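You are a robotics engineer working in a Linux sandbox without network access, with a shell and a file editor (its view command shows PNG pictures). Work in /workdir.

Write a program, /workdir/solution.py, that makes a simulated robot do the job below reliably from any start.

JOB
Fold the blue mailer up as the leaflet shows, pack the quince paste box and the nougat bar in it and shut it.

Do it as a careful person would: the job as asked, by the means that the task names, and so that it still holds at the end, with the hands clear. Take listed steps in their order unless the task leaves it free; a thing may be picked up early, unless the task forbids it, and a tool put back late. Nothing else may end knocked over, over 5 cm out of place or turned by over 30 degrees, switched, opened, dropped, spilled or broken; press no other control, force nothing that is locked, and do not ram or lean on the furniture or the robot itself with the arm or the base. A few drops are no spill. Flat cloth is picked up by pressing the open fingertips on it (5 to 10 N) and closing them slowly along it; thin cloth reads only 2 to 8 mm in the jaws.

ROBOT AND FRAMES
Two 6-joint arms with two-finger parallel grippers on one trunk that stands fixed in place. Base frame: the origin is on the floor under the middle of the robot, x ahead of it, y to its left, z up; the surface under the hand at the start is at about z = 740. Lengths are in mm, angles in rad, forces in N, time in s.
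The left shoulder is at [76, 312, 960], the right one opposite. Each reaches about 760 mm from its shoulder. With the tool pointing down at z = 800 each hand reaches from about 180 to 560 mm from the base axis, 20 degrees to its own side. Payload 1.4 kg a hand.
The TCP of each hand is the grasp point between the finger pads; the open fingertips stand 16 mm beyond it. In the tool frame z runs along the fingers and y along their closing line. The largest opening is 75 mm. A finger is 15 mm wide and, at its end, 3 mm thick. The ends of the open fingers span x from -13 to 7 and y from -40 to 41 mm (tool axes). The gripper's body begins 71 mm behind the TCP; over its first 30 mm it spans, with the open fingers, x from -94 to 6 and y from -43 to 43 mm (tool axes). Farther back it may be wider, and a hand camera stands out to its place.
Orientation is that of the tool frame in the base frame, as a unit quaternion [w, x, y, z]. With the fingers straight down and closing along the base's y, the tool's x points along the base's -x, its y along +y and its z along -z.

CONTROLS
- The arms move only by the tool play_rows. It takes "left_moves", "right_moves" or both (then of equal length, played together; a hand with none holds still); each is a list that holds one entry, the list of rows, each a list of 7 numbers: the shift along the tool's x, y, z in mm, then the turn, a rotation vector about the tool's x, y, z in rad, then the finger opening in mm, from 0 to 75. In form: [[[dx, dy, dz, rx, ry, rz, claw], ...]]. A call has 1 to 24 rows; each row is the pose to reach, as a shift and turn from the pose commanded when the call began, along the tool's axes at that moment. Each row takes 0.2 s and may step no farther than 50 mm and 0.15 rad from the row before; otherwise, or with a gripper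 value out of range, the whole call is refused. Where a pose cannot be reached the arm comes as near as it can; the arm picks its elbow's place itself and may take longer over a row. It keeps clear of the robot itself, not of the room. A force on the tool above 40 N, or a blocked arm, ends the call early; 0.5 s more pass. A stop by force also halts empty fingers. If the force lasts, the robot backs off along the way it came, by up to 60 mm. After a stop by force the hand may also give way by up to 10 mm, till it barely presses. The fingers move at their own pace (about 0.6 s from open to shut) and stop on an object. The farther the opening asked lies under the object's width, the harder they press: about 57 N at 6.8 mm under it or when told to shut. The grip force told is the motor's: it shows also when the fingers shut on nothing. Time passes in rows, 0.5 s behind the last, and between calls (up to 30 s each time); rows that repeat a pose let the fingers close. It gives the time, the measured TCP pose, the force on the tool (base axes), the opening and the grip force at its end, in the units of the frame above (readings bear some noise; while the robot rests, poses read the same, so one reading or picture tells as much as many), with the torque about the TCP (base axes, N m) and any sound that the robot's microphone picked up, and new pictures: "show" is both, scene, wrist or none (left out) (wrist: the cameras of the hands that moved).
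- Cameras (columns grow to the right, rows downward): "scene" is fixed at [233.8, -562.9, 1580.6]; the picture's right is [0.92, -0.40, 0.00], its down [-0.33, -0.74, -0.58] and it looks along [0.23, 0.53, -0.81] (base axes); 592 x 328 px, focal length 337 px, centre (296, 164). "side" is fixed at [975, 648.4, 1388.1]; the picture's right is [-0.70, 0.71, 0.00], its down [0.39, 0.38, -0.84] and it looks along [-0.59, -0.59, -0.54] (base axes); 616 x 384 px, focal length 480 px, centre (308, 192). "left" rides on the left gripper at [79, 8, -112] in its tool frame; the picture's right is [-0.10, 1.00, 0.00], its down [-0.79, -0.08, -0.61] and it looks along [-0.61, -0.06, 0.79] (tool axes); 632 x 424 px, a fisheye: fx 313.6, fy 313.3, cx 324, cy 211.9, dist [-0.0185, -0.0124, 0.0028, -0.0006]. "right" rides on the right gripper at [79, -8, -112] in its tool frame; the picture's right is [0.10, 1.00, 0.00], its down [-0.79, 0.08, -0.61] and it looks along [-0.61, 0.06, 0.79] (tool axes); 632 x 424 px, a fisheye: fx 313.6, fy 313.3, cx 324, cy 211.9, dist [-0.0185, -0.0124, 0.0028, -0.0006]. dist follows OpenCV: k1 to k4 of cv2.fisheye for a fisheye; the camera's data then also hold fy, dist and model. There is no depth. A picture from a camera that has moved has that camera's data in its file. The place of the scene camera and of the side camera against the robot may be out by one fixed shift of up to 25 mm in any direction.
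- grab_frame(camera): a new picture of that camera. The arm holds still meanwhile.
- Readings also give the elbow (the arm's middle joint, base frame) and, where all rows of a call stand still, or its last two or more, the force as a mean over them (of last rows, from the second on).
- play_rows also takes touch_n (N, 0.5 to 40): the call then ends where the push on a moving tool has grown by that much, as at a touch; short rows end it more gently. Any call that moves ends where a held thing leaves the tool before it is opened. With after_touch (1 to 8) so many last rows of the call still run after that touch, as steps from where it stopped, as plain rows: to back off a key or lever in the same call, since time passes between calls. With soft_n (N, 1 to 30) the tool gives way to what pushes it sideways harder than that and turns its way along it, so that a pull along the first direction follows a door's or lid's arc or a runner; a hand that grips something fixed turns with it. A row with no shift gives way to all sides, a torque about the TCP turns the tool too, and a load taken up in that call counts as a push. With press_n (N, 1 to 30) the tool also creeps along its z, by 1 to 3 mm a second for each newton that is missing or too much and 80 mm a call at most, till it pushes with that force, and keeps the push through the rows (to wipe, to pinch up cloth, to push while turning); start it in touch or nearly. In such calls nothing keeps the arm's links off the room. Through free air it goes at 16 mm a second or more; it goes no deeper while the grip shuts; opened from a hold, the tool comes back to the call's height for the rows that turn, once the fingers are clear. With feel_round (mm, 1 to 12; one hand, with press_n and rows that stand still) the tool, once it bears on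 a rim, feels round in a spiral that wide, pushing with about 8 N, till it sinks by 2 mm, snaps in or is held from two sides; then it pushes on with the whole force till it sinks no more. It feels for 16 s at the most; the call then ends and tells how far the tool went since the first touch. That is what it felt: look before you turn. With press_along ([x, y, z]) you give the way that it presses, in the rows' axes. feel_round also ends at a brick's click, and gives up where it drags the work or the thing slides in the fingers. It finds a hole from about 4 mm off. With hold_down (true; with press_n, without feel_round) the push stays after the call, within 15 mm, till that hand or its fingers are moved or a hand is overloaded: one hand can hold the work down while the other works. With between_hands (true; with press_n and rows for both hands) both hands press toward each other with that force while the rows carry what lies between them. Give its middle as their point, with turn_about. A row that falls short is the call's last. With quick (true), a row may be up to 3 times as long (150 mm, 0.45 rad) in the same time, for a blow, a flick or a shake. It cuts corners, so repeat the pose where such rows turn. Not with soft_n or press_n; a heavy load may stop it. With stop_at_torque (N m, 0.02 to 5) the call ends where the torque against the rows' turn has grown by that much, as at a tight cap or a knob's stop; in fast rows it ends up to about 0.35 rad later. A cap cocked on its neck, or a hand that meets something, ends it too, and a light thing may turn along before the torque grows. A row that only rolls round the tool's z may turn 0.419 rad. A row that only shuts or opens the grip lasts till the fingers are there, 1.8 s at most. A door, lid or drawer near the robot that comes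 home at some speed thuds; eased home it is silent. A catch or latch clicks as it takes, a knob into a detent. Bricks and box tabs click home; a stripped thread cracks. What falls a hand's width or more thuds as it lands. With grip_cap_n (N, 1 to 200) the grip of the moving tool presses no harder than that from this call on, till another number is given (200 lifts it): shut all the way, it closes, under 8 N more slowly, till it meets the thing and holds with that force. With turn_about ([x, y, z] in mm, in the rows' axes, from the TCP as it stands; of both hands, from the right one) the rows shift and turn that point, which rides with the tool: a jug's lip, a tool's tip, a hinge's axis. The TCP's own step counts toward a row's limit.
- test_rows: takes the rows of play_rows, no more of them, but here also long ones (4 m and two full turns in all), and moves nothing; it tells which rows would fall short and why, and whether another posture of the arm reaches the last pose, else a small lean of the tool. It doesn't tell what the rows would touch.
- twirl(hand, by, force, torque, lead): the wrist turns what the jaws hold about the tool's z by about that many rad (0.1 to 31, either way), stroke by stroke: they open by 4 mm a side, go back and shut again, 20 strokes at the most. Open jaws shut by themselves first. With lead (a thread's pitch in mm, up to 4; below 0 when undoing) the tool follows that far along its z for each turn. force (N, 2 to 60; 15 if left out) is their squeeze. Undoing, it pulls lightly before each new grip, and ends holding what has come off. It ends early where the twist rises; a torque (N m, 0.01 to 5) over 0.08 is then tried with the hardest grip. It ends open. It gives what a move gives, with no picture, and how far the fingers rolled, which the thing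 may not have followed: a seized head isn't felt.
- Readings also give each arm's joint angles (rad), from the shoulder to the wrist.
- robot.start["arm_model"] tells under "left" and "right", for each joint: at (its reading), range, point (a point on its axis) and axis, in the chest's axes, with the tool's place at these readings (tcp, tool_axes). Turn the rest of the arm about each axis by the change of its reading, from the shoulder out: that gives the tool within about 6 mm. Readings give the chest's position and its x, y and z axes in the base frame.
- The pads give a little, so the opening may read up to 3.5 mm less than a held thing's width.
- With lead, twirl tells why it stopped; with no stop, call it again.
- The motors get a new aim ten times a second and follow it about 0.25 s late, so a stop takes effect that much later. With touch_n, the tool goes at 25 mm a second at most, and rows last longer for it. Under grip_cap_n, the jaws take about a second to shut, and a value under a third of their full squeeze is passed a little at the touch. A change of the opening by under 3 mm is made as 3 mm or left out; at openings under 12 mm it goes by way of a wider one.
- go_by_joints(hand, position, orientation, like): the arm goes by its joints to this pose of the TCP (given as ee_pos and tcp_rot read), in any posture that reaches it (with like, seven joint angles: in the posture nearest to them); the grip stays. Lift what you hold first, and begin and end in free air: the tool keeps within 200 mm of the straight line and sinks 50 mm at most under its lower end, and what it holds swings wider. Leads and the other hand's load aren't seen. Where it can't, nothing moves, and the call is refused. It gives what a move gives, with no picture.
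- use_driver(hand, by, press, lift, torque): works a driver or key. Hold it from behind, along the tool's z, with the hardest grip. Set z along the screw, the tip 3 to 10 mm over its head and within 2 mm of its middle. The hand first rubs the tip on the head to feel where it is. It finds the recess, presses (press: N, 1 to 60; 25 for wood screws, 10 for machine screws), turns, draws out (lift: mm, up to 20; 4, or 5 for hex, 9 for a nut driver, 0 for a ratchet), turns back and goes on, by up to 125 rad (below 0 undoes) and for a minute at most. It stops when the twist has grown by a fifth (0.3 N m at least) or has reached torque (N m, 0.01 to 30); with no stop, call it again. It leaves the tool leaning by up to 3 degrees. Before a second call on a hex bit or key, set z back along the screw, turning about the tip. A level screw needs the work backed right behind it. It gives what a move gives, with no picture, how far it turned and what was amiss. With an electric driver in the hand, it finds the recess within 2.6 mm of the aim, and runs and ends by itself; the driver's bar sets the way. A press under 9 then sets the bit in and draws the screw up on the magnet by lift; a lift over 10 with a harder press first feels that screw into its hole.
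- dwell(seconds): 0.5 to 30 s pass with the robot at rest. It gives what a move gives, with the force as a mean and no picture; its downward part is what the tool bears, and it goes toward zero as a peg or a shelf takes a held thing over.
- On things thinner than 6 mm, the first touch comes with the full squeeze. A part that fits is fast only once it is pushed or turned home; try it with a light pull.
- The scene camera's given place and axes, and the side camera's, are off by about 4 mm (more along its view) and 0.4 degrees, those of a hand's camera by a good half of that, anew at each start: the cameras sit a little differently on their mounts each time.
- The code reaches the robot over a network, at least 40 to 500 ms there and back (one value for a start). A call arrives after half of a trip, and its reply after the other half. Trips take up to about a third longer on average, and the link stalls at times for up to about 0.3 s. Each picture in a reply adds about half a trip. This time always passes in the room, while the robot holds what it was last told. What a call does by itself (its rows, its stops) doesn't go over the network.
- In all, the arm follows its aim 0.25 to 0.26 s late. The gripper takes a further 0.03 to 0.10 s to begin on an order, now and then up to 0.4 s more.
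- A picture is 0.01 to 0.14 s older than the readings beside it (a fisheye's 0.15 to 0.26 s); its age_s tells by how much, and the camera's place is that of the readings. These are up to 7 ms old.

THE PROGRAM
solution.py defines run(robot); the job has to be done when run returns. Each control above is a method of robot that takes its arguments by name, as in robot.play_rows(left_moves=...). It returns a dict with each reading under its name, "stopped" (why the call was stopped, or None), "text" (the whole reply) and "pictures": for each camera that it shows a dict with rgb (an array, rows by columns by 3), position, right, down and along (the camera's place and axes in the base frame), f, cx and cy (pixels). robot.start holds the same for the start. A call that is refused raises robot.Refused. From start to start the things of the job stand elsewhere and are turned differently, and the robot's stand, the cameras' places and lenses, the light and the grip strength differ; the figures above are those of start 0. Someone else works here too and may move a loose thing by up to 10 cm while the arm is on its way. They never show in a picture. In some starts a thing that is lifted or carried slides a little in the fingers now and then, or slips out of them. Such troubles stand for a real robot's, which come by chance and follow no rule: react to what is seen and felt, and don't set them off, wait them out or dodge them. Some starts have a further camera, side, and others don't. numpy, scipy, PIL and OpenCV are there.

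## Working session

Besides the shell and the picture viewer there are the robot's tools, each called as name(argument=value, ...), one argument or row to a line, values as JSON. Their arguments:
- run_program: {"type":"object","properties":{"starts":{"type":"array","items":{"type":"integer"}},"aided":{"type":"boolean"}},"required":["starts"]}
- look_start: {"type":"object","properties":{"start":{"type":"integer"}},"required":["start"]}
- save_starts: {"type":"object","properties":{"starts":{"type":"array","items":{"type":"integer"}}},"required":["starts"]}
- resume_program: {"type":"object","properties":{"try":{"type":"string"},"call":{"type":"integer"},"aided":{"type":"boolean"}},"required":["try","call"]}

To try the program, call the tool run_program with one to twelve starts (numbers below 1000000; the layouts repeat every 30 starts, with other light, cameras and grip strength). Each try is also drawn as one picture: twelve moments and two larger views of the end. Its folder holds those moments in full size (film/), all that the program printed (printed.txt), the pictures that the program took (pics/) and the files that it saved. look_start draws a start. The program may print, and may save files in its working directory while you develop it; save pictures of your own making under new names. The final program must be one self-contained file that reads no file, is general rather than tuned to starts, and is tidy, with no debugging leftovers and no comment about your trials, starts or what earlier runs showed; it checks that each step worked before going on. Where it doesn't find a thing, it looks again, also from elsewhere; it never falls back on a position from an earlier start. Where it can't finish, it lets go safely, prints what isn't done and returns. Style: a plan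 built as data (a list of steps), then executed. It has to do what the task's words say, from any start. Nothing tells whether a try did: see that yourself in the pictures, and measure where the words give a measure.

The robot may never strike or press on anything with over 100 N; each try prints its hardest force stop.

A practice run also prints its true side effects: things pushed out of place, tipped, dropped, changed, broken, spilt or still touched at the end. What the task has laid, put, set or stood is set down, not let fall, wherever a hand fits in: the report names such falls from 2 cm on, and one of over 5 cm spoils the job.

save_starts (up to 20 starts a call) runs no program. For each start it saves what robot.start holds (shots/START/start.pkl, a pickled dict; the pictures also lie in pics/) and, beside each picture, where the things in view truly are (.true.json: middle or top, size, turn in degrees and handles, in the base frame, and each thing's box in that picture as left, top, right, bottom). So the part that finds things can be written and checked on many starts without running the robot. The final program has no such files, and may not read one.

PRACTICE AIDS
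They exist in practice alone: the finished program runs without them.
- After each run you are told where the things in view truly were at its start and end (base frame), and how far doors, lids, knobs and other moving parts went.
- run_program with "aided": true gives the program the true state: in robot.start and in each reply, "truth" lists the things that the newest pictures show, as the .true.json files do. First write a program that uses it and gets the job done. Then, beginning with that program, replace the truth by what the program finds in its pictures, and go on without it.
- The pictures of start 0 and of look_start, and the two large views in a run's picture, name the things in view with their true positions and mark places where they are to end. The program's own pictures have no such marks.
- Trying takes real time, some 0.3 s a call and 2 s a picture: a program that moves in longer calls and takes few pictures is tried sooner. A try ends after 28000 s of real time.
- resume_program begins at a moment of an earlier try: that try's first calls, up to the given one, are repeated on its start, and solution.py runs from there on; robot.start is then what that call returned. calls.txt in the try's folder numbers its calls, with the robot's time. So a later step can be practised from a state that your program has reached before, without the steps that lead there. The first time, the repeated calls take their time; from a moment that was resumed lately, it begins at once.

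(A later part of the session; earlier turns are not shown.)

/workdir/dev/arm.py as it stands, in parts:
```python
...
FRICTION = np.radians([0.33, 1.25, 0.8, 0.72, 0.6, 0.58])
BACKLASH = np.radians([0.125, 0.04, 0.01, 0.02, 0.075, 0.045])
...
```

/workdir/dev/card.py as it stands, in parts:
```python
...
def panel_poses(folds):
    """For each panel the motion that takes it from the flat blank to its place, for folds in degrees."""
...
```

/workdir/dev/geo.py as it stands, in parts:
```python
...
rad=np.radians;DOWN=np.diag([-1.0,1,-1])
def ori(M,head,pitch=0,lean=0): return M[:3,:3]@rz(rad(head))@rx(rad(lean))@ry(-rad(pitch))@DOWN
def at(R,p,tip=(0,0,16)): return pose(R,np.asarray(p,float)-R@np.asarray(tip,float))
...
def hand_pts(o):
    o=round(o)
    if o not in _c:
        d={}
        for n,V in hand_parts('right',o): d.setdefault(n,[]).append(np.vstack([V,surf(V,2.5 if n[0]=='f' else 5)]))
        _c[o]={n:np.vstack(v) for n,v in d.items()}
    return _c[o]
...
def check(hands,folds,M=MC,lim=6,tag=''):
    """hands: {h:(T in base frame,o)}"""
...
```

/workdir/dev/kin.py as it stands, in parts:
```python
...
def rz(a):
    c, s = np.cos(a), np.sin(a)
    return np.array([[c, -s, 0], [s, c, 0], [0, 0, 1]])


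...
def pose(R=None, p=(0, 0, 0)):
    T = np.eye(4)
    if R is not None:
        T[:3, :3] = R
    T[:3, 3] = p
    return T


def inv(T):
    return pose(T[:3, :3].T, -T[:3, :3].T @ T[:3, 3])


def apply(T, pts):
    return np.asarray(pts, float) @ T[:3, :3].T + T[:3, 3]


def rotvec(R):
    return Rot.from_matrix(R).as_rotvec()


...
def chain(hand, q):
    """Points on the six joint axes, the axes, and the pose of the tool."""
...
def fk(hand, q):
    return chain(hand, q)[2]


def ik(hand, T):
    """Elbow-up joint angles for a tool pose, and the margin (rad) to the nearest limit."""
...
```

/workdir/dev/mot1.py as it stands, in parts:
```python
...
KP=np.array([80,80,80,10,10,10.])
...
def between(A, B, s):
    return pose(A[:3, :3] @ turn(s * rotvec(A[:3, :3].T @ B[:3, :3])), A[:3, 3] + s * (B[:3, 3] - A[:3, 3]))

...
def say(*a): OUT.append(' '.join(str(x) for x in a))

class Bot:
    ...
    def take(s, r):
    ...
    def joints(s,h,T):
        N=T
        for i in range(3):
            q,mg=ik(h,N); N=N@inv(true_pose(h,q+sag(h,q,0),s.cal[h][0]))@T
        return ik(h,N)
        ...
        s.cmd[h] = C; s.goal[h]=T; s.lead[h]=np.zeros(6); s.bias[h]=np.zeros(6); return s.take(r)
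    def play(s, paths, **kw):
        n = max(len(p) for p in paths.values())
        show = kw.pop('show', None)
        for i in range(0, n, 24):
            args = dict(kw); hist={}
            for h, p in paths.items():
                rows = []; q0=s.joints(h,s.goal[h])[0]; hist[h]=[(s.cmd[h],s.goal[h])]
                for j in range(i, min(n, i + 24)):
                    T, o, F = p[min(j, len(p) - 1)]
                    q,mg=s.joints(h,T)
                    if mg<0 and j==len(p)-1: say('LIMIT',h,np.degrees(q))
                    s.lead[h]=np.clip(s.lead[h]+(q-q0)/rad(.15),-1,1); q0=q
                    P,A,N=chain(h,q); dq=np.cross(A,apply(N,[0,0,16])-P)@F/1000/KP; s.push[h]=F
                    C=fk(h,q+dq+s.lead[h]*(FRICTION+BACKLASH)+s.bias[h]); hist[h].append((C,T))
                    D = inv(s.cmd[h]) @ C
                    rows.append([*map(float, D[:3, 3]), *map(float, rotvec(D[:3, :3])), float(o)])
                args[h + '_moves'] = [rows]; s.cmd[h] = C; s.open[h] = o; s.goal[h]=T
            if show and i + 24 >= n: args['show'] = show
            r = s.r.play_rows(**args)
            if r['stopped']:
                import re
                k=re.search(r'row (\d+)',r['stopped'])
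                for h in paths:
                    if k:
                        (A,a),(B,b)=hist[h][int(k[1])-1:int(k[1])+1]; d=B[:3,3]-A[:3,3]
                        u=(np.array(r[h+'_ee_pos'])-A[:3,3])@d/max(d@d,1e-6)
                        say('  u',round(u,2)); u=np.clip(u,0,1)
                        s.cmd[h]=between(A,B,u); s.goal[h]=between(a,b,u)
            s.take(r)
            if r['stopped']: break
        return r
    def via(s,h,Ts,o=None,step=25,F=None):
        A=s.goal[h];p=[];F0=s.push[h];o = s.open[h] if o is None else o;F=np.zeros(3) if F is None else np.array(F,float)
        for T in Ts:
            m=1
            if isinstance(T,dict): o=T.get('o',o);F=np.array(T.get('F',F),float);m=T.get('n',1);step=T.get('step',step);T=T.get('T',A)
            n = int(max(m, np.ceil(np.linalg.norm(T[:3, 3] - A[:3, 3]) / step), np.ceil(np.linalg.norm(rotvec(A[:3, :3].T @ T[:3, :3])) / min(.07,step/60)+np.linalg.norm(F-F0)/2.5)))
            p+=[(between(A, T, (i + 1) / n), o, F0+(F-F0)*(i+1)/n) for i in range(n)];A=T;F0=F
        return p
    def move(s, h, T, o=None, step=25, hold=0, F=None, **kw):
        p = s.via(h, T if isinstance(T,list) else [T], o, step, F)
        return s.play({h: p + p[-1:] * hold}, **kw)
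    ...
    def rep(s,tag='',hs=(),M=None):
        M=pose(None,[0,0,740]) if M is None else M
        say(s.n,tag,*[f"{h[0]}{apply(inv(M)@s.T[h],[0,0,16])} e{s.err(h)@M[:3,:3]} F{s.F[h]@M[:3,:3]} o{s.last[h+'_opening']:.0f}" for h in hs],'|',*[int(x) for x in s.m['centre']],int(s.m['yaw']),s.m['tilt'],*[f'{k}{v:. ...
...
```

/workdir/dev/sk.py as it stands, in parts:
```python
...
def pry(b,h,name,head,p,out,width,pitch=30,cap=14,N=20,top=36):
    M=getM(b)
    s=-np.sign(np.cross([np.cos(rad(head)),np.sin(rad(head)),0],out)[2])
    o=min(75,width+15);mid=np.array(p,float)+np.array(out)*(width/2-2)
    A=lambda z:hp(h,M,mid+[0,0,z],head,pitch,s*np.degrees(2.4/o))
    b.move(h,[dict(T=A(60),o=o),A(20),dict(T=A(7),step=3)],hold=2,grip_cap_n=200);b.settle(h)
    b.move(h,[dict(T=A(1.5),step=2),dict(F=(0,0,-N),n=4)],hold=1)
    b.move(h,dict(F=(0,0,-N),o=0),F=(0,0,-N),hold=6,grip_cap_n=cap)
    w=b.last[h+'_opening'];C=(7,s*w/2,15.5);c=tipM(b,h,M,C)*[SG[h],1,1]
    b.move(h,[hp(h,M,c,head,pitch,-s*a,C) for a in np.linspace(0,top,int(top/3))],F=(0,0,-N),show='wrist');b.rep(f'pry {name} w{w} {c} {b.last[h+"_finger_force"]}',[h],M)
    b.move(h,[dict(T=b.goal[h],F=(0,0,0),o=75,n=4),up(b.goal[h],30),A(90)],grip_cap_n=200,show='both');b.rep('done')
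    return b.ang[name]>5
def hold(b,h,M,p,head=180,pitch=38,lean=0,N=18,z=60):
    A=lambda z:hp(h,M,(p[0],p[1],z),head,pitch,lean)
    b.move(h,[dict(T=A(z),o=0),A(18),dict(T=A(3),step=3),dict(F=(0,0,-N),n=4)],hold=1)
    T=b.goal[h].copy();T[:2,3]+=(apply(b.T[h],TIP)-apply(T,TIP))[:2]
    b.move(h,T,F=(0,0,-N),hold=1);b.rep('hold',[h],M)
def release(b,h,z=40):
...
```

```bash
cd /workdir/dev && python3 - <<'E'
s=open('mot1.py').read()
a=s.index("    def play(s");b=s.index("    def via(")
s=s[:a]+'''    def play(s, paths, **kw):
        n = max(len(p) for p in paths.values())
        show = kw.pop('show', None); seq={h:[] for h in paths}; prev={h:s.cmd[h] for h in paths}; q0={h:s.joints(h,s.goal[h])[0] for h in paths}; worst=9
        for j in range(n):
            C={};m=1
            for h,p in paths.items():
                T, o, F = p[min(j, len(p) - 1)]
                q,mg=s.joints(h,T)
                if mg<worst: worst,wq=mg,q
                s.lead[h]=np.clip(s.lead[h]+(q-q0[h])/rad(.15),-1,1); q0[h]=q
                P,A,N=chain(h,q); dq=np.cross(A,apply(N,[0,0,16])-P)@F/1000/KP; s.push[h]=F
                C[h]=fk(h,q+dq+s.lead[h]*(FRICTION+BACKLASH)+s.bias[h]); s.goal[h]=T; s.open[h]=o
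                D=inv(prev[h])@C[h]; m=max(m,int(np.linalg.norm(D[:3,3])/48)+1,int(np.linalg.norm(rotvec(D[:3,:3]))/.14)+1)
            for h in paths:
                seq[h]+=[(between(prev[h],C[h],(i+1)/m),s.open[h]) for i in range(m)]; prev[h]=C[h]
        if worst<0: say('LIMIT',np.degrees(wq))
        n=len(seq[h])
        for i in range(0, n, 24):
            args = dict(kw)
            for h in paths:
                rows=[]
                for C,o in seq[h][i:i+24]:
                    D = inv(s.cmd[h]) @ C
                    rows.append([*map(float, D[:3, 3]), *map(float, rotvec(D[:3, :3])), float(o)])
                args[h + '_moves'] = [rows]; s.cmd[h] = C
            if show and i + 24 >= n: args['show'] = show
            r = s.take(s.r.play_rows(**args))
            if r['stopped']: raise RuntimeError(r['text'][:600])
        return r
    def press(s,h,F,n=2,**kw):
        s.goal[h]=s.T[h];s.lead[h]=np.zeros(6);s.bias[h]=s.q[h]-s.joints(h,s.T[h])[0]
        r=s.move(h,dict(F=F,n=n),hold=1,**kw);s.bias[h]=np.zeros(6);return r
'''+s[b:]
s=s.replace("min(.07,step/60)","min(.11,step/60)")
open('mot1.py','w').write(s)
s=open('sk.py').read()
s=s.replace("""dict(F=(0,0,-N),n=4)],hold=1)
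    T=b.goal[h].copy();T[:2,3]+=(apply(b.T[h],TIP)-apply(T,TIP))[:2]
    b.move(h,T,F=(0,0,-N),hold=1);b.rep('hold',[h],M)""","""dict(F=(0,0,-5),n=2)],hold=1)
    b.press(h,(0,0,-N*.7));b.rep('hold',[h],M);b.press(h,(0,0,-N));b.rep('hold',[h],M)""")
s=s.replace("""    T=b.goal[h].copy();T[:2,3]+=(apply(b.T[h],TIP)-apply(T,TIP))[:2]
    b.move(h,[dict(T=T,F=(0,0,0),n=3),""","""    b.press(h,(0,0,-3));T=b.goal[h]=b.T[h]
    b.move(h,[dict(T=T,F=(0,0,0)),""")
open('sk.py','w').write(s)
E
cat > g2.py <<'E'
from geo import *
M=pose(rz(-np.pi/2),[445,0,740])
for a in(0,10,20,30,45,60,75,90,106,125,141):
    out=[]
    for w in(35,20,5):
      r=[]
      for phi in range(-40,61,10):
        W=M@panel_poses({'B':a,'L':min(a,4),'rW':w})['rW']
        T=at(ori(W,90,-phi,90),apply(W,[108 if a else 122,188,1.5]),(1,0,15.5));q,mg=ik('right',T);mg=min(mg,ik('right',pose(None,[-45,0,0])@T)[1])
        hp=hand_pts(8);z=min(apply(T,hp[k])[:,2].min() for k in('cam','body','motor'))-740
        if mg>rad(12) and z>20+min(a,15): r.append(phi)
      out.append(f'w{w}:{r[:1]+r[-1:]}')
    print(a,*out)
for cx in(400,420):
  M=pose(rz(-np.pi/2),[cx,0,740])
  for p,l in[(0,38),(10,38),(10,33),(-10,38)]: check({'right':(at(ori(M,180,p,-l),apply(M,[65,-130,10]),(1,13,15.5)),26)},{'F':14},M,tag=f'{cx} {p} {l}',lim=1)
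E
python3 g2.py
```

```text
0 w35:[-30, -20] w20:[] w5:[]
10 w35:[-10, -10] w20:[] w5:[]
20 w35:[-10, 0] w20:[] w5:[]
30 w35:[-10, 10] w20:[] w5:[]
45 w35:[-10, 20] w20:[0, 10] w5:[]
60 w35:[0, 40] w20:[0, 30] w5:[]
75 w35:[0, 60] w20:[10, 60] w5:[20, 40]
90 w35:[20, 60] w20:[10, 60] w5:[20, 60]
106 w35:[30, 60] w20:[20, 60] w5:[20, 60]
125 w35:[60, 60] w20:[50, 60] w5:[20, 60]
141 w35:[] w20:[] w5:[]
400 0 38 R q[69, 30, 133, 1, 125, -26] m42 body/PLATFORM:15 motor/PLATFORM:0 cam/PLATFORM:7 w4/PLATFORM:5
400 10 38 R q[67, 25, 144, -16, 119, -34] m31 body/PLATFORM:6 motor/PLATFORM:0 cam/PLATFORM:13 w4/PLATFORM:5
400 10 33 R q[64, 23, 142, -11, 114, -34] m33 body/PLATFORM:13 motor/PLATFORM:13 cam/PLATFORM:23 w4/PLATFORM:16
400 -10 38 R q[70, 37, 121, 19, 129, -18] m49 body/PLATFORM:15 motor/PLATFORM:0 cam/PLATFORM:7 stalk/PLATFORM:24 w4/PLATFORM:3
420 0 38 R q[65, 31, 132, -1, 124, -30] m43 motor/PLATFORM:16 w4/PLATFORM:10
420 10 38 R q[63, 26, 143, -17, 118, -37] m32 motor/PLATFORM:16 w4/PLATFORM:10
420 10 33 R q[61, 24, 140, -11, 112, -38] m35 w4/PLATFORM:25
420 -10 38 R q[67, 38, 120, 17, 129, -22] m49 motor/PLATFORM:16 cam/PLATFORM:23 w4/PLATFORM:10
```

```bash
cd /workdir && ls dev runs && cat dev/mk.py && cat dev/mot1.py
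```

```text
dev:
V4.pkl
arm.py
avg.py
bundle.py
bundle2.py
bundle3.py
cal13.pkl
cam.py
card.py
common.py
e1.py
e10.py
e11.py
e12.py
e2.py
e3.py
e4.py
e5.py
e6.py
e7.py
e8.py
e9.py
fit0.py
fit1.py
fit2.py
fr.py
g1.py
g2.py
geo.py
kerr.py
kerr2.py
kin.py
leaf.png
m.png
m_scene0.png
m_scene1.png
mk.py
mont.py
mot0.py
mot1.py
show.py
sk.py
summ.py
true_pose.json

runs:
003_start0
004_start13
005_start13
006_start13
007_start13
008_start13
009_start13
010_start13
011_start13
012_start13
013_start13
014_start13
015_start13
016_start13
017_start13
018_start13
019_start13
020_start13
021_start13
import sys,base64
from common import *
if len(sys.argv)>2:
    L=pickle.load(open(rundir(int(sys.argv[2]))+'/log.pkl','rb'));n=int(sys.argv[3])
    e=L[n-L[0].get('n',int(sys.argv[4]) if len(sys.argv)>4 else 0)]
    st={k:e[k] for k in('cmd','open','lead','goal','cal','bias','push','mem','ang')};st['n']=n
else: st={'cal':pickle.load(open('cal13.pkl','rb')),'n':0}
src='PIXEL_OFFSET=0.5\n'+''.join(open(f+'.py').read() for f in('kin','cam','arm','card','mot1','sk'))+f'\nSTATE={base64.b64encode(pickle.dumps(st))!r}\n'+open(sys.argv[1]).read()
open('../solution.py','w').write(src)

import pickle, time, base64
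np.set_printoptions(precision=1, suppress=True, linewidth=170)
DOWN = np.diag([-1.0, 1, -1])
rad = np.radians
KP=np.array([80,80,80,10,10,10.])

def aim(yaw=0, pitch=0, roll=0):
    """fingers lean by pitch so that they point toward heading yaw; roll about the fingers"""
    return rz(rad(yaw)) @ ry(-rad(pitch)) @ DOWN @ rz(rad(roll))

def ori(M, head, pitch=0, lean=0):
    '''head: body side in M; pitch: hand leans back toward its camera; lean>0: hand leans to the right of head'''
    return M[:3,:3] @ rz(rad(head)) @ rx(rad(lean)) @ ry(-rad(pitch)) @ DOWN

def at(R, p, tip=(0, 0, 16)):
    return pose(R, np.asarray(p, float) - R @ np.asarray(tip, float))

def between(A, B, s):
    return pose(A[:3, :3] @ turn(s * rotvec(A[:3, :3].T @ B[:3, :3])), A[:3, 3] + s * (B[:3, 3] - A[:3, 3]))

SHORT={'front wall':'F','back wall':'B','lid':'L','tuck flap':'T'}
for _s in('left','right'):
    SHORT.update({_s+' front ear':_s[0]+'fe',_s+' back ear':_s[0]+'be',_s+' outer wall':_s[0]+'O',_s+' wall top':_s[0]+'T',_s+' inner wall':_s[0]+'I',_s+' lid wing':_s[0]+'W'})
OUT=[]
def say(*a): OUT.append(' '.join(str(x) for x in a))

class Bot:
    def __init__(s, robot, state):
        s.r = robot; s.log = []; s.cmd = {}; s.open = {}; s.T = {}; s.q = {}; s.lead={}; s.goal={}; s.Tr={}; s.F={}; s.ang={}; s.bias={}; s.push={h:np.zeros(3) for h in SIDE}
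        s.n=state['n']-1; s.cal=state['cal']; s.mem=state.get('mem',{})
        if 'cmd' in state:
            for k in('cmd','open','lead','goal','bias','push','ang'): setattr(s,k,dict(state[k]))
        s.take(robot.start)
    def take(s, r):
        if 'left_ee_pos' in r:
            s.last = r
            for h in SIDE:
                s.Tr[h] = pose(Rot.from_quat(r[h + '_tcp_rot'], scalar_first=True).as_matrix(), r[h + '_ee_pos'])
                s.q[h] = (ik(h,s.Tr[h])[0]+joints_of(h, r[h + '_joint angles']))/2
                new=h not in s.cmd
                if new: s.cmd[h] = s.Tr[h].copy(); s.open[h] = r[h + '_opening']; s.lead[h]=np.zeros(6); s.bias[h]=np.zeros(6)
                dr=np.clip((ik(h,s.cmd[h])[0]-s.q[h])/FRICTION*2,-1,1)
                s.T[h]=true_pose(h,s.q[h]+sag(h,s.q[h],dr),s.cal[h][0])
                if new: s.goal[h]=s.T[h]
                s.F[h]=np.array(r.get(h+'_mean force',r[h+'_contact_force']))
        for t in r.get('truth',[]):
            if t['name']=='blue mailer': s.m=t
            if 'now' in t: s.ang[SHORT[t['name'][12:]]]=t['now']
        e = {k: v for k, v in r.items() if k != 'pictures'}
        e['pictures'] = {c: {k: v for k, v in p.items() if k != 'rgb'} for c, p in r.get('pictures', {}).items()}
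        for k in('cmd','open','lead','goal','T','q','cal','bias','push','ang','mem'): e[k]=dict(getattr(s,k))
        s.n+=1; e['n']=s.n; s.log.append(e)
        if r.get('stopped'): say('STOP', s.n, r['stopped'][:90])
        for k in r:
            if 'out of reach' in k: raise RuntimeError(f'{s.n} {k[:5]} {r[k]}')
            if 'sound' in k or 'heard' in k: say('SOUND',s.n,r[k])
        return r
    def joints(s,h,T):
        N=T
        for i in range(3):
            q,mg=ik(h,N); N=N@inv(true_pose(h,q+sag(h,q,0),s.cal[h][0]))@T
        return ik(h,N)
    def jump(s, h, T):
        C=fk(h,s.joints(h,T)[0])
        r = s.r.go_by_joints(hand=h, position=C[:3, 3].tolist(), orientation=Rot.from_matrix(C[:3, :3]).as_quat(scalar_first=True).tolist())
        s.cmd[h] = C; s.goal[h]=T; s.lead[h]=np.zeros(6); s.bias[h]=np.zeros(6); return s.take(r)
    def play(s, paths, **kw):
        n = max(len(p) for p in paths.values())
        show = kw.pop('show', None); seq={h:[] for h in paths}; prev={h:s.cmd[h] for h in paths}; q0={h:s.joints(h,s.goal[h])[0] for h in paths}; worst=9
        for j in range(n):
            C={};m=1
            for h,p in paths.items():
                T, o, F = p[min(j, len(p) - 1)]
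                q,mg=s.joints(h,T)
                if mg<worst: worst,wq=mg,q
                s.lead[h]=np.clip(s.lead[h]+(q-q0[h])/rad(.15),-1,1); q0[h]=q
                P,A,N=chain(h,q); dq=np.cross(A,apply(N,[0,0,16])-P)@F/1000/KP; s.push[h]=F
                C[h]=fk(h,q+dq+s.lead[h]*(FRICTION+BACKLASH)+s.bias[h]); s.goal[h]=T; s.open[h]=o
                D=inv(prev[h])@C[h]; m=max(m,int(np.linalg.norm(D[:3,3])/48)+1,int(np.linalg.norm(rotvec(D[:3,:3]))/.14)+1)
            for h in paths:
                seq[h]+=[(between(prev[h],C[h],(i+1)/m),s.open[h]) for i in range(m)]; prev[h]=C[h]
        if worst<0: say('LIMIT',np.degrees(wq))
        n=len(seq[h])
        for i in range(0, n, 24):
            args = dict(kw)
            for h in paths:
                rows=[]
                for C,o in seq[h][i:i+24]:
                    D = inv(s.cmd[h]) @ C
                    rows.append([*map(float, D[:3, 3]), *map(float, rotvec(D[:3, :3])), float(o)])
                args[h + '_moves'] = [rows]; s.cmd[h] = C
            if show and i + 24 >= n: args['show'] = show
            r = s.take(s.r.play_rows(**args))
            if r['stopped']: raise RuntimeError(r['text'][:600])
        return r
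    def press(s,h,F,n=2,**kw):
        s.goal[h]=s.T[h];s.lead[h]=np.zeros(6);s.bias[h]=s.q[h]-s.joints(h,s.T[h])[0]
        r=s.move(h,dict(F=F,n=n),hold=1,**kw);s.bias[h]=np.zeros(6);return r
    def via(s,h,Ts,o=None,step=25,F=None):
        A=s.goal[h];p=[];F0=s.push[h];o = s.open[h] if o is None else o;F=np.zeros(3) if F is None else np.array(F,float)
        for T in Ts:
            m=1
            if isinstance(T,dict): o=T.get('o',o);F=np.array(T.get('F',F),float);m=T.get('n',1);step=T.get('step',step);T=T.get('T',A)
            n = int(max(m, np.ceil(np.linalg.norm(T[:3, 3] - A[:3, 3]) / step), np.ceil(np.linalg.norm(rotvec(A[:3, :3].T @ T[:3, :3])) / min(.11,step/60)+np.linalg.norm(F-F0)/2.5)))
            p+=[(between(A, T, (i + 1) / n), o, F0+(F-F0)*(i+1)/n) for i in range(n)];A=T;F0=F
        return p
    def move(s, h, T, o=None, step=25, hold=0, F=None, **kw):
        p = s.via(h, T if isinstance(T,list) else [T], o, step, F)
        return s.play({h: p + p[-1:] * hold}, **kw)
    def M(s):
        a=rad(s.m['yaw']);c=np.array(s.m['centre']);num=a*60**2;den=60**2
        for t in s.log[-1]['truth']:
            k={'front wall':-90,'back wall':90,'lid':90,'tuck flap':90,'right outer wall':0,'right wall top':0,'right inner wall':0,'left outer wall':180,'left wall top':180,'left inner wall':180}.get(t['name'][12:])
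            if k is not None:
                for p in(t['pivot'],t['centre']):
                    d=np.array(p)-c;w=d[0]**2+d[1]**2;e=(np.arctan2(d[1],d[0])-rad(k)-a+np.pi)%(2*np.pi)-np.pi
                    if abs(e)<.1: num+=w*(a+e);den+=w
        return pose(rz(num/den),[c[0],c[1],740])
    def settle(s,h,n=2,tol=.7):
        for i in range(n):
            if np.linalg.norm(s.err(h))<tol: break
            dq=s.joints(h,s.goal[h])[0]-s.joints(h,s.T[h])[0]
            flip=(dq*s.lead[h]<0)&(abs(dq)>rad(.1))
            s.lead[h]=np.where(flip,np.sign(dq),s.lead[h]); s.bias[h]=np.where(flip,-s.bias[h]-dq,s.bias[h]+dq)
            s.move(h,s.goal[h])
    def err(s,h): return apply(s.T[h],[0,0,16])-apply(s.goal[h],[0,0,16])
    def grab(s, *cs):
        for c in cs: r=s.take(s.r.grab_frame(camera=c))
        return r
    def rep(s,tag='',hs=(),M=None):
        M=pose(None,[0,0,740]) if M is None else M
        say(s.n,tag,*[f"{h[0]}{apply(inv(M)@s.T[h],[0,0,16])} e{s.err(h)@M[:3,:3]} F{s.F[h]@M[:3,:3]} o{s.last[h+'_opening']:.0f}" for h in hs],'|',*[int(x) for x in s.m['centre']],int(s.m['yaw']),s.m['tilt'],*[f'{k}{v:.0f}' if abs(v)>5 else f'{k}{v:.1f}' for k,v in s.ang.items() if abs(v)>.25])
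    def save(s):
        pickle.dump(s.log, open('log.pkl', 'wb')); open('out.txt','w').write('\n'.join(OUT)+'\n')

M13=pose(rz(-1.6262750868870595),[439.68651407472174,-36.9537060887365,740.])
def run(robot):
    b=Bot(robot,pickle.loads(base64.b64decode(STATE)))
    try: exp(b)
    except Exception:
        import traceback; say(traceback.format_exc().strip().split(chr(10))[-1],[f.lineno for f in traceback.extract_tb(__import__("sys").exc_info()[2])])
    finally: b.save()
```

```bash
cd /workdir/dev && cat kin.py cam.py arm.py card.py
```

```text
import numpy as np
import cv2
from scipy.spatial.transform import Rotation as Rot
from scipy.optimize import least_squares
from scipy import ndimage

TABLE = 740.0
SIDE = {'left': 1.0, 'right': -1.0}
LIMITS = np.array([[-2.55, 2.55], [-1.535, 2.059], [0.035, 3.054], [-1.535, 1.535], [0.035, 3.106], [-2.059, 2.059]])
UPPER, FORE, FORE_BEND, WRIST = 264.0, np.hypot(245.0, 60.0), np.arctan2(60.0, 245.0), 74.0
TOOL = np.array([44.0, 0.0, 166.3])
TOOL_AXES = np.array([[0.0, 0, 1], [0, 1, 0], [-1, 0, 0]])


def rx(a):
    c, s = np.cos(a), np.sin(a)
    return np.array([[1, 0, 0], [0, c, -s], [0, s, c]])


def ry(a):
    c, s = np.cos(a), np.sin(a)
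    return np.array([[c, 0, s], [0, 1, 0], [-s, 0, c]])


def rz(a):
    c, s = np.cos(a), np.sin(a)
    return np.array([[c, -s, 0], [s, c, 0], [0, 0, 1]])


def unit(v):
    v = np.asarray(v, float)
    return v / np.linalg.norm(v)


def pose(R=None, p=(0, 0, 0)):
    T = np.eye(4)
    if R is not None:
        T[:3, :3] = R
    T[:3, 3] = p
    return T


def inv(T):
    return pose(T[:3, :3].T, -T[:3, :3].T @ T[:3, 3])


def apply(T, pts):
    return np.asarray(pts, float) @ T[:3, :3].T + T[:3, 3]


def rotvec(R):
    return Rot.from_matrix(R).as_rotvec()


def turn(v):
    return cv2.Rodrigues(np.asarray(v, float))[0]


def joints_of(hand, reading):
    """The six joint angles, in the right arm's sense for either arm."""
    q = np.array(reading, float)[[0, 1, 3, 4, 5, 6]]
    if hand == 'left':
        q[0], q[4], q[5] = -q[0], np.pi - q[4], -q[5]
    return q


def chain(hand, q):
    """Points on the six joint axes, the axes, and the pose of the tool."""
    p0 = np.array([60.0, 300.0 * SIDE[hand], 960.0])
    R0 = rz(q[0])
    p1 = p0 + R0[:, 0] * 20
    R1 = R0 @ ry(q[1])
    p2 = p1 + R1[:, 2] * UPPER
    R2 = R1 @ ry(q[2] - np.pi / 2)
    p3 = p2 + R2 @ [245.0, 0, 60.0]
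    R3 = R2 @ ry(q[3])
    p4 = p3 + R3[:, 0] * WRIST
    R4 = R3 @ rz(np.pi / 2 - q[4])
    R = R4 @ rx(q[5]) @ TOOL_AXES
    axes = np.array([R0[:, 2], R0[:, 1], R0[:, 1], R0[:, 1], -R3[:, 2], R4[:, 0]])
    return np.array([p0, p1, p2, p3, p4, p4]), axes, pose(R, p4 + R @ TOOL)


def fk(hand, q):
    return chain(hand, q)[2]


def ik(hand, T):
    """Elbow-up joint angles for a tool pose, and the margin (rad) to the nearest limit."""
    R = T[:3, :3]
    w = T[:3, 3] - R @ TOOL - [60.0, 300.0 * SIDE[hand], 960.0]
    q0 = np.arctan2(w[1], w[0])
    M = rz(-q0) @ R @ TOOL_AXES.T
    swing = np.arcsin(np.clip(M[1, 0], -1, 1))
    pitch = np.arctan2(-M[2, 0], M[0, 0])
    roll = np.arctan2(-M[1, 2], M[1, 1])
    r = np.hypot(w[0], w[1]) - 20 - WRIST * np.cos(pitch)
    z = w[2] + WRIST * np.sin(pitch)
    c = (r * r + z * z - UPPER ** 2 - FORE ** 2) / (2 * UPPER * FORE)
    bend = np.arccos(np.clip(c, -1, 1))
    q1 = np.arctan2(r, z) - np.arctan2(FORE * np.sin(bend), UPPER + FORE * np.cos(bend))
    q2 = bend + FORE_BEND
    q = np.array([q0, q1, q2, pitch - q1 - q2 + np.pi / 2, np.pi / 2 - swing, roll])
    margin = min((q - LIMITS[:, 0]).min(), (LIMITS[:, 1] - q).min(), bend - 0.1 if c < 1 else 0.9 - c)
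    return q, margin


class View:
    """A picture with its lens and the pose of its camera."""

    def __init__(self, pic, T=None):
        self.rgb = np.asarray(pic['rgb'], np.uint8)
        self.given = pose(Rot.from_matrix(np.array([pic['right'], pic['down'], pic['along']]).T).as_matrix(), pic['position'])
        self.T = self.given if T is None else T
        self.f = np.array([pic['f'], pic.get('fy', pic['f'])], float)
        self.c = np.array([pic['cx'], pic['cy']], float) - PIXEL_OFFSET
        self.dist = np.array(pic['dist'], float) if pic.get('model') == 'fisheye' else None

    def bent(self, a):
        k, a2 = self.dist, a * a
        return a * (1 + a2 * (k[0] + a2 * (k[1] + a2 * (k[2] + a2 * k[3]))))

    def project(self, pts, T=None):
        p = apply(inv(self.T if T is None else T), pts)
        if self.dist is None:
            return p[..., :2] / np.maximum(p[..., 2:], 1e-3) * self.f + self.c
        r = np.maximum(np.linalg.norm(p[..., :2], axis=-1, keepdims=True), 1e-9)
        return p[..., :2] / r * self.bent(np.minimum(np.arctan2(r, p[..., 2:]), 1.6)) * self.f + self.c

    def rays(self, uv):
        d = (np.asarray(uv, float) - self.c) / self.f
        r = np.maximum(np.linalg.norm(d, axis=-1, keepdims=True), 1e-9)
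        if self.dist is None:
            a = np.arctan(r)
        else:
            grid = np.linspace(0, 1.6, 400)
            a = np.interp(r, self.bent(grid), grid)
        return np.concatenate([d / r * np.sin(a), np.cos(a)], -1) @ self.T[:3, :3].T

    def on_level(self, uv, z):
        d = self.rays(uv)
        return self.T[:3, 3] + d * ((z - self.T[2, 3]) / np.minimum(d[..., 2:], -1e-6))


MOUNT = {'left': pose(Rot.from_matrix([[-0.0975, -0.7873, -0.6088], [0.9952, -0.0771, -0.0597], [0, -0.6117, 0.7911]]).as_matrix(), [79, 7.5, -112]),
         'right': pose(Rot.from_matrix([[0.0975, -0.7873, -0.6088], [0.9952, 0.0771, 0.0597], [0, -0.6117, 0.7911]]).as_matrix(), [79, -7.5, -112])}
FRICTION = np.radians([0.33, 1.25, 0.8, 0.72, 0.6, 0.58])
BACKLASH = np.radians([0.125, 0.04, 0.01, 0.02, 0.075, 0.045])
FLEX = np.radians([0.0, 0.075, 0.05, 0.4, 0.85, 0.4])


def gravity_torque(points, axes, T):
    centres = np.array([(points[1] + points[2]) / 2, (points[2] + points[3]) / 2, (points[3] + points[4]) / 2,
                        *apply(T, [[-44, 0, -140], [-30, 0, -90]])])
    weights = 9.81e-3 * np.array([1.5, 1.0, 0.45, 0.4, 0.7])
    torque = np.zeros(6)
    for j in range(1, 6):
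        lever = weights[j - 1:] @ (centres[j - 1:] - points[j])
        torque[j] = lever[0] * axes[j, 1] - lever[1] * axes[j, 0]
    return torque


def sag(hand, q, drive):
    """What the joints truly have beyond their readings, from weight and from play."""
    return FLEX * gravity_torque(*chain(hand, q)) - BACKLASH * drive


def true_pose(hand, q, error):
    """The tool's pose under the arm's errors: joint zeros (6), tilt (3) and shift (3) of its foot."""
    foot = np.array([60.0, 300.0 * SIDE[hand], 900.0])
    R = turn(error[6:9])
    return pose(R, foot - R @ foot + error[9:12]) @ fk(hand, q + error[:6])


def mirrored(half):
    return half + [(-x, y) for x, y in reversed(half)]


# Each panel: its parent, a point of its crease, the way it points when flat, and its outline when flat.
PANELS = {
    'base': (None, (0, 0), (0, 1), mirrored([(98.3, -59), (98.3, 59)])),
    'F': ('base', (0, -59), (0, -1), mirrored([(0.1, -110.3), (7.9, -113.6), (11.2, -121.5), (95, -121.5), (95, -59)])),
    'B': ('base', (0, 59), (0, 1), mirrored([(95, 59), (95, 122)])),
    'L': ('B', (0, 122), (0, 1), mirrored([(87, 122), (87, 236.4)])),
    'T': ('L', (0, 236.4), (0, 1), mirrored([(81.3, 236.4), (81.3, 273), (78.6, 283), (71, 290.4), (61, 293)])),
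}
for _side, _sign in (('r', 1), ('l', -1)):
    for _name, _parent, _x, _outline in (
            ('fe', 'F', 95, [(95, -119.7), (124, -117.7), (148.2, -104), (148.2, -66), (146, -62.5), (95, -62)]),
            ('be', 'B', 95, [(95, 62), (146, 62.5), (148.2, 66), (148.2, 104), (124, 117.7), (95, 119.7)]),
            ('O', 'base', 98.3, [(98.3, -60.4), (161.3, -60.4), (161.3, 60.4), (98.3, 60.4)]),
            ('T', _side + 'O', 161.3, [(161.3, -56.1), (168.2, -55.8), (168.2, 55.8), (161.3, 56.1)]),
            ('I', _side + 'T', 168.2, [(168.2, -55.8), (228.6, -53.5), (228.6, 53.5), (168.2, 55.8)]),
            ('W', 'L', 87, [(87, 123.5), (100, 128.3), (110, 134.8), (119, 143.6), (128, 154.5), (139.8, 173.7), (139.8, 212), (87, 229)])):
        PANELS[_side + _name] = (_parent, (_sign * _x, 0), (_sign, 0), [(_sign * x, y) for x, y in _outline][::_sign])


def panel_poses(folds):
    """For each panel the motion that takes it from the flat blank to its place, for folds in degrees."""
    poses = {}
    for name, (parent, point, way, _) in PANELS.items():
        R = turn(np.array([way[1], -way[0], 0.0]) * np.radians(folds.get(name, 0.0)))
        pivot = np.array([*point, 1.5])
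        poses[name] = poses.get(parent, np.eye(4)) @ pose(R, pivot - R @ pivot)
    return poses
```

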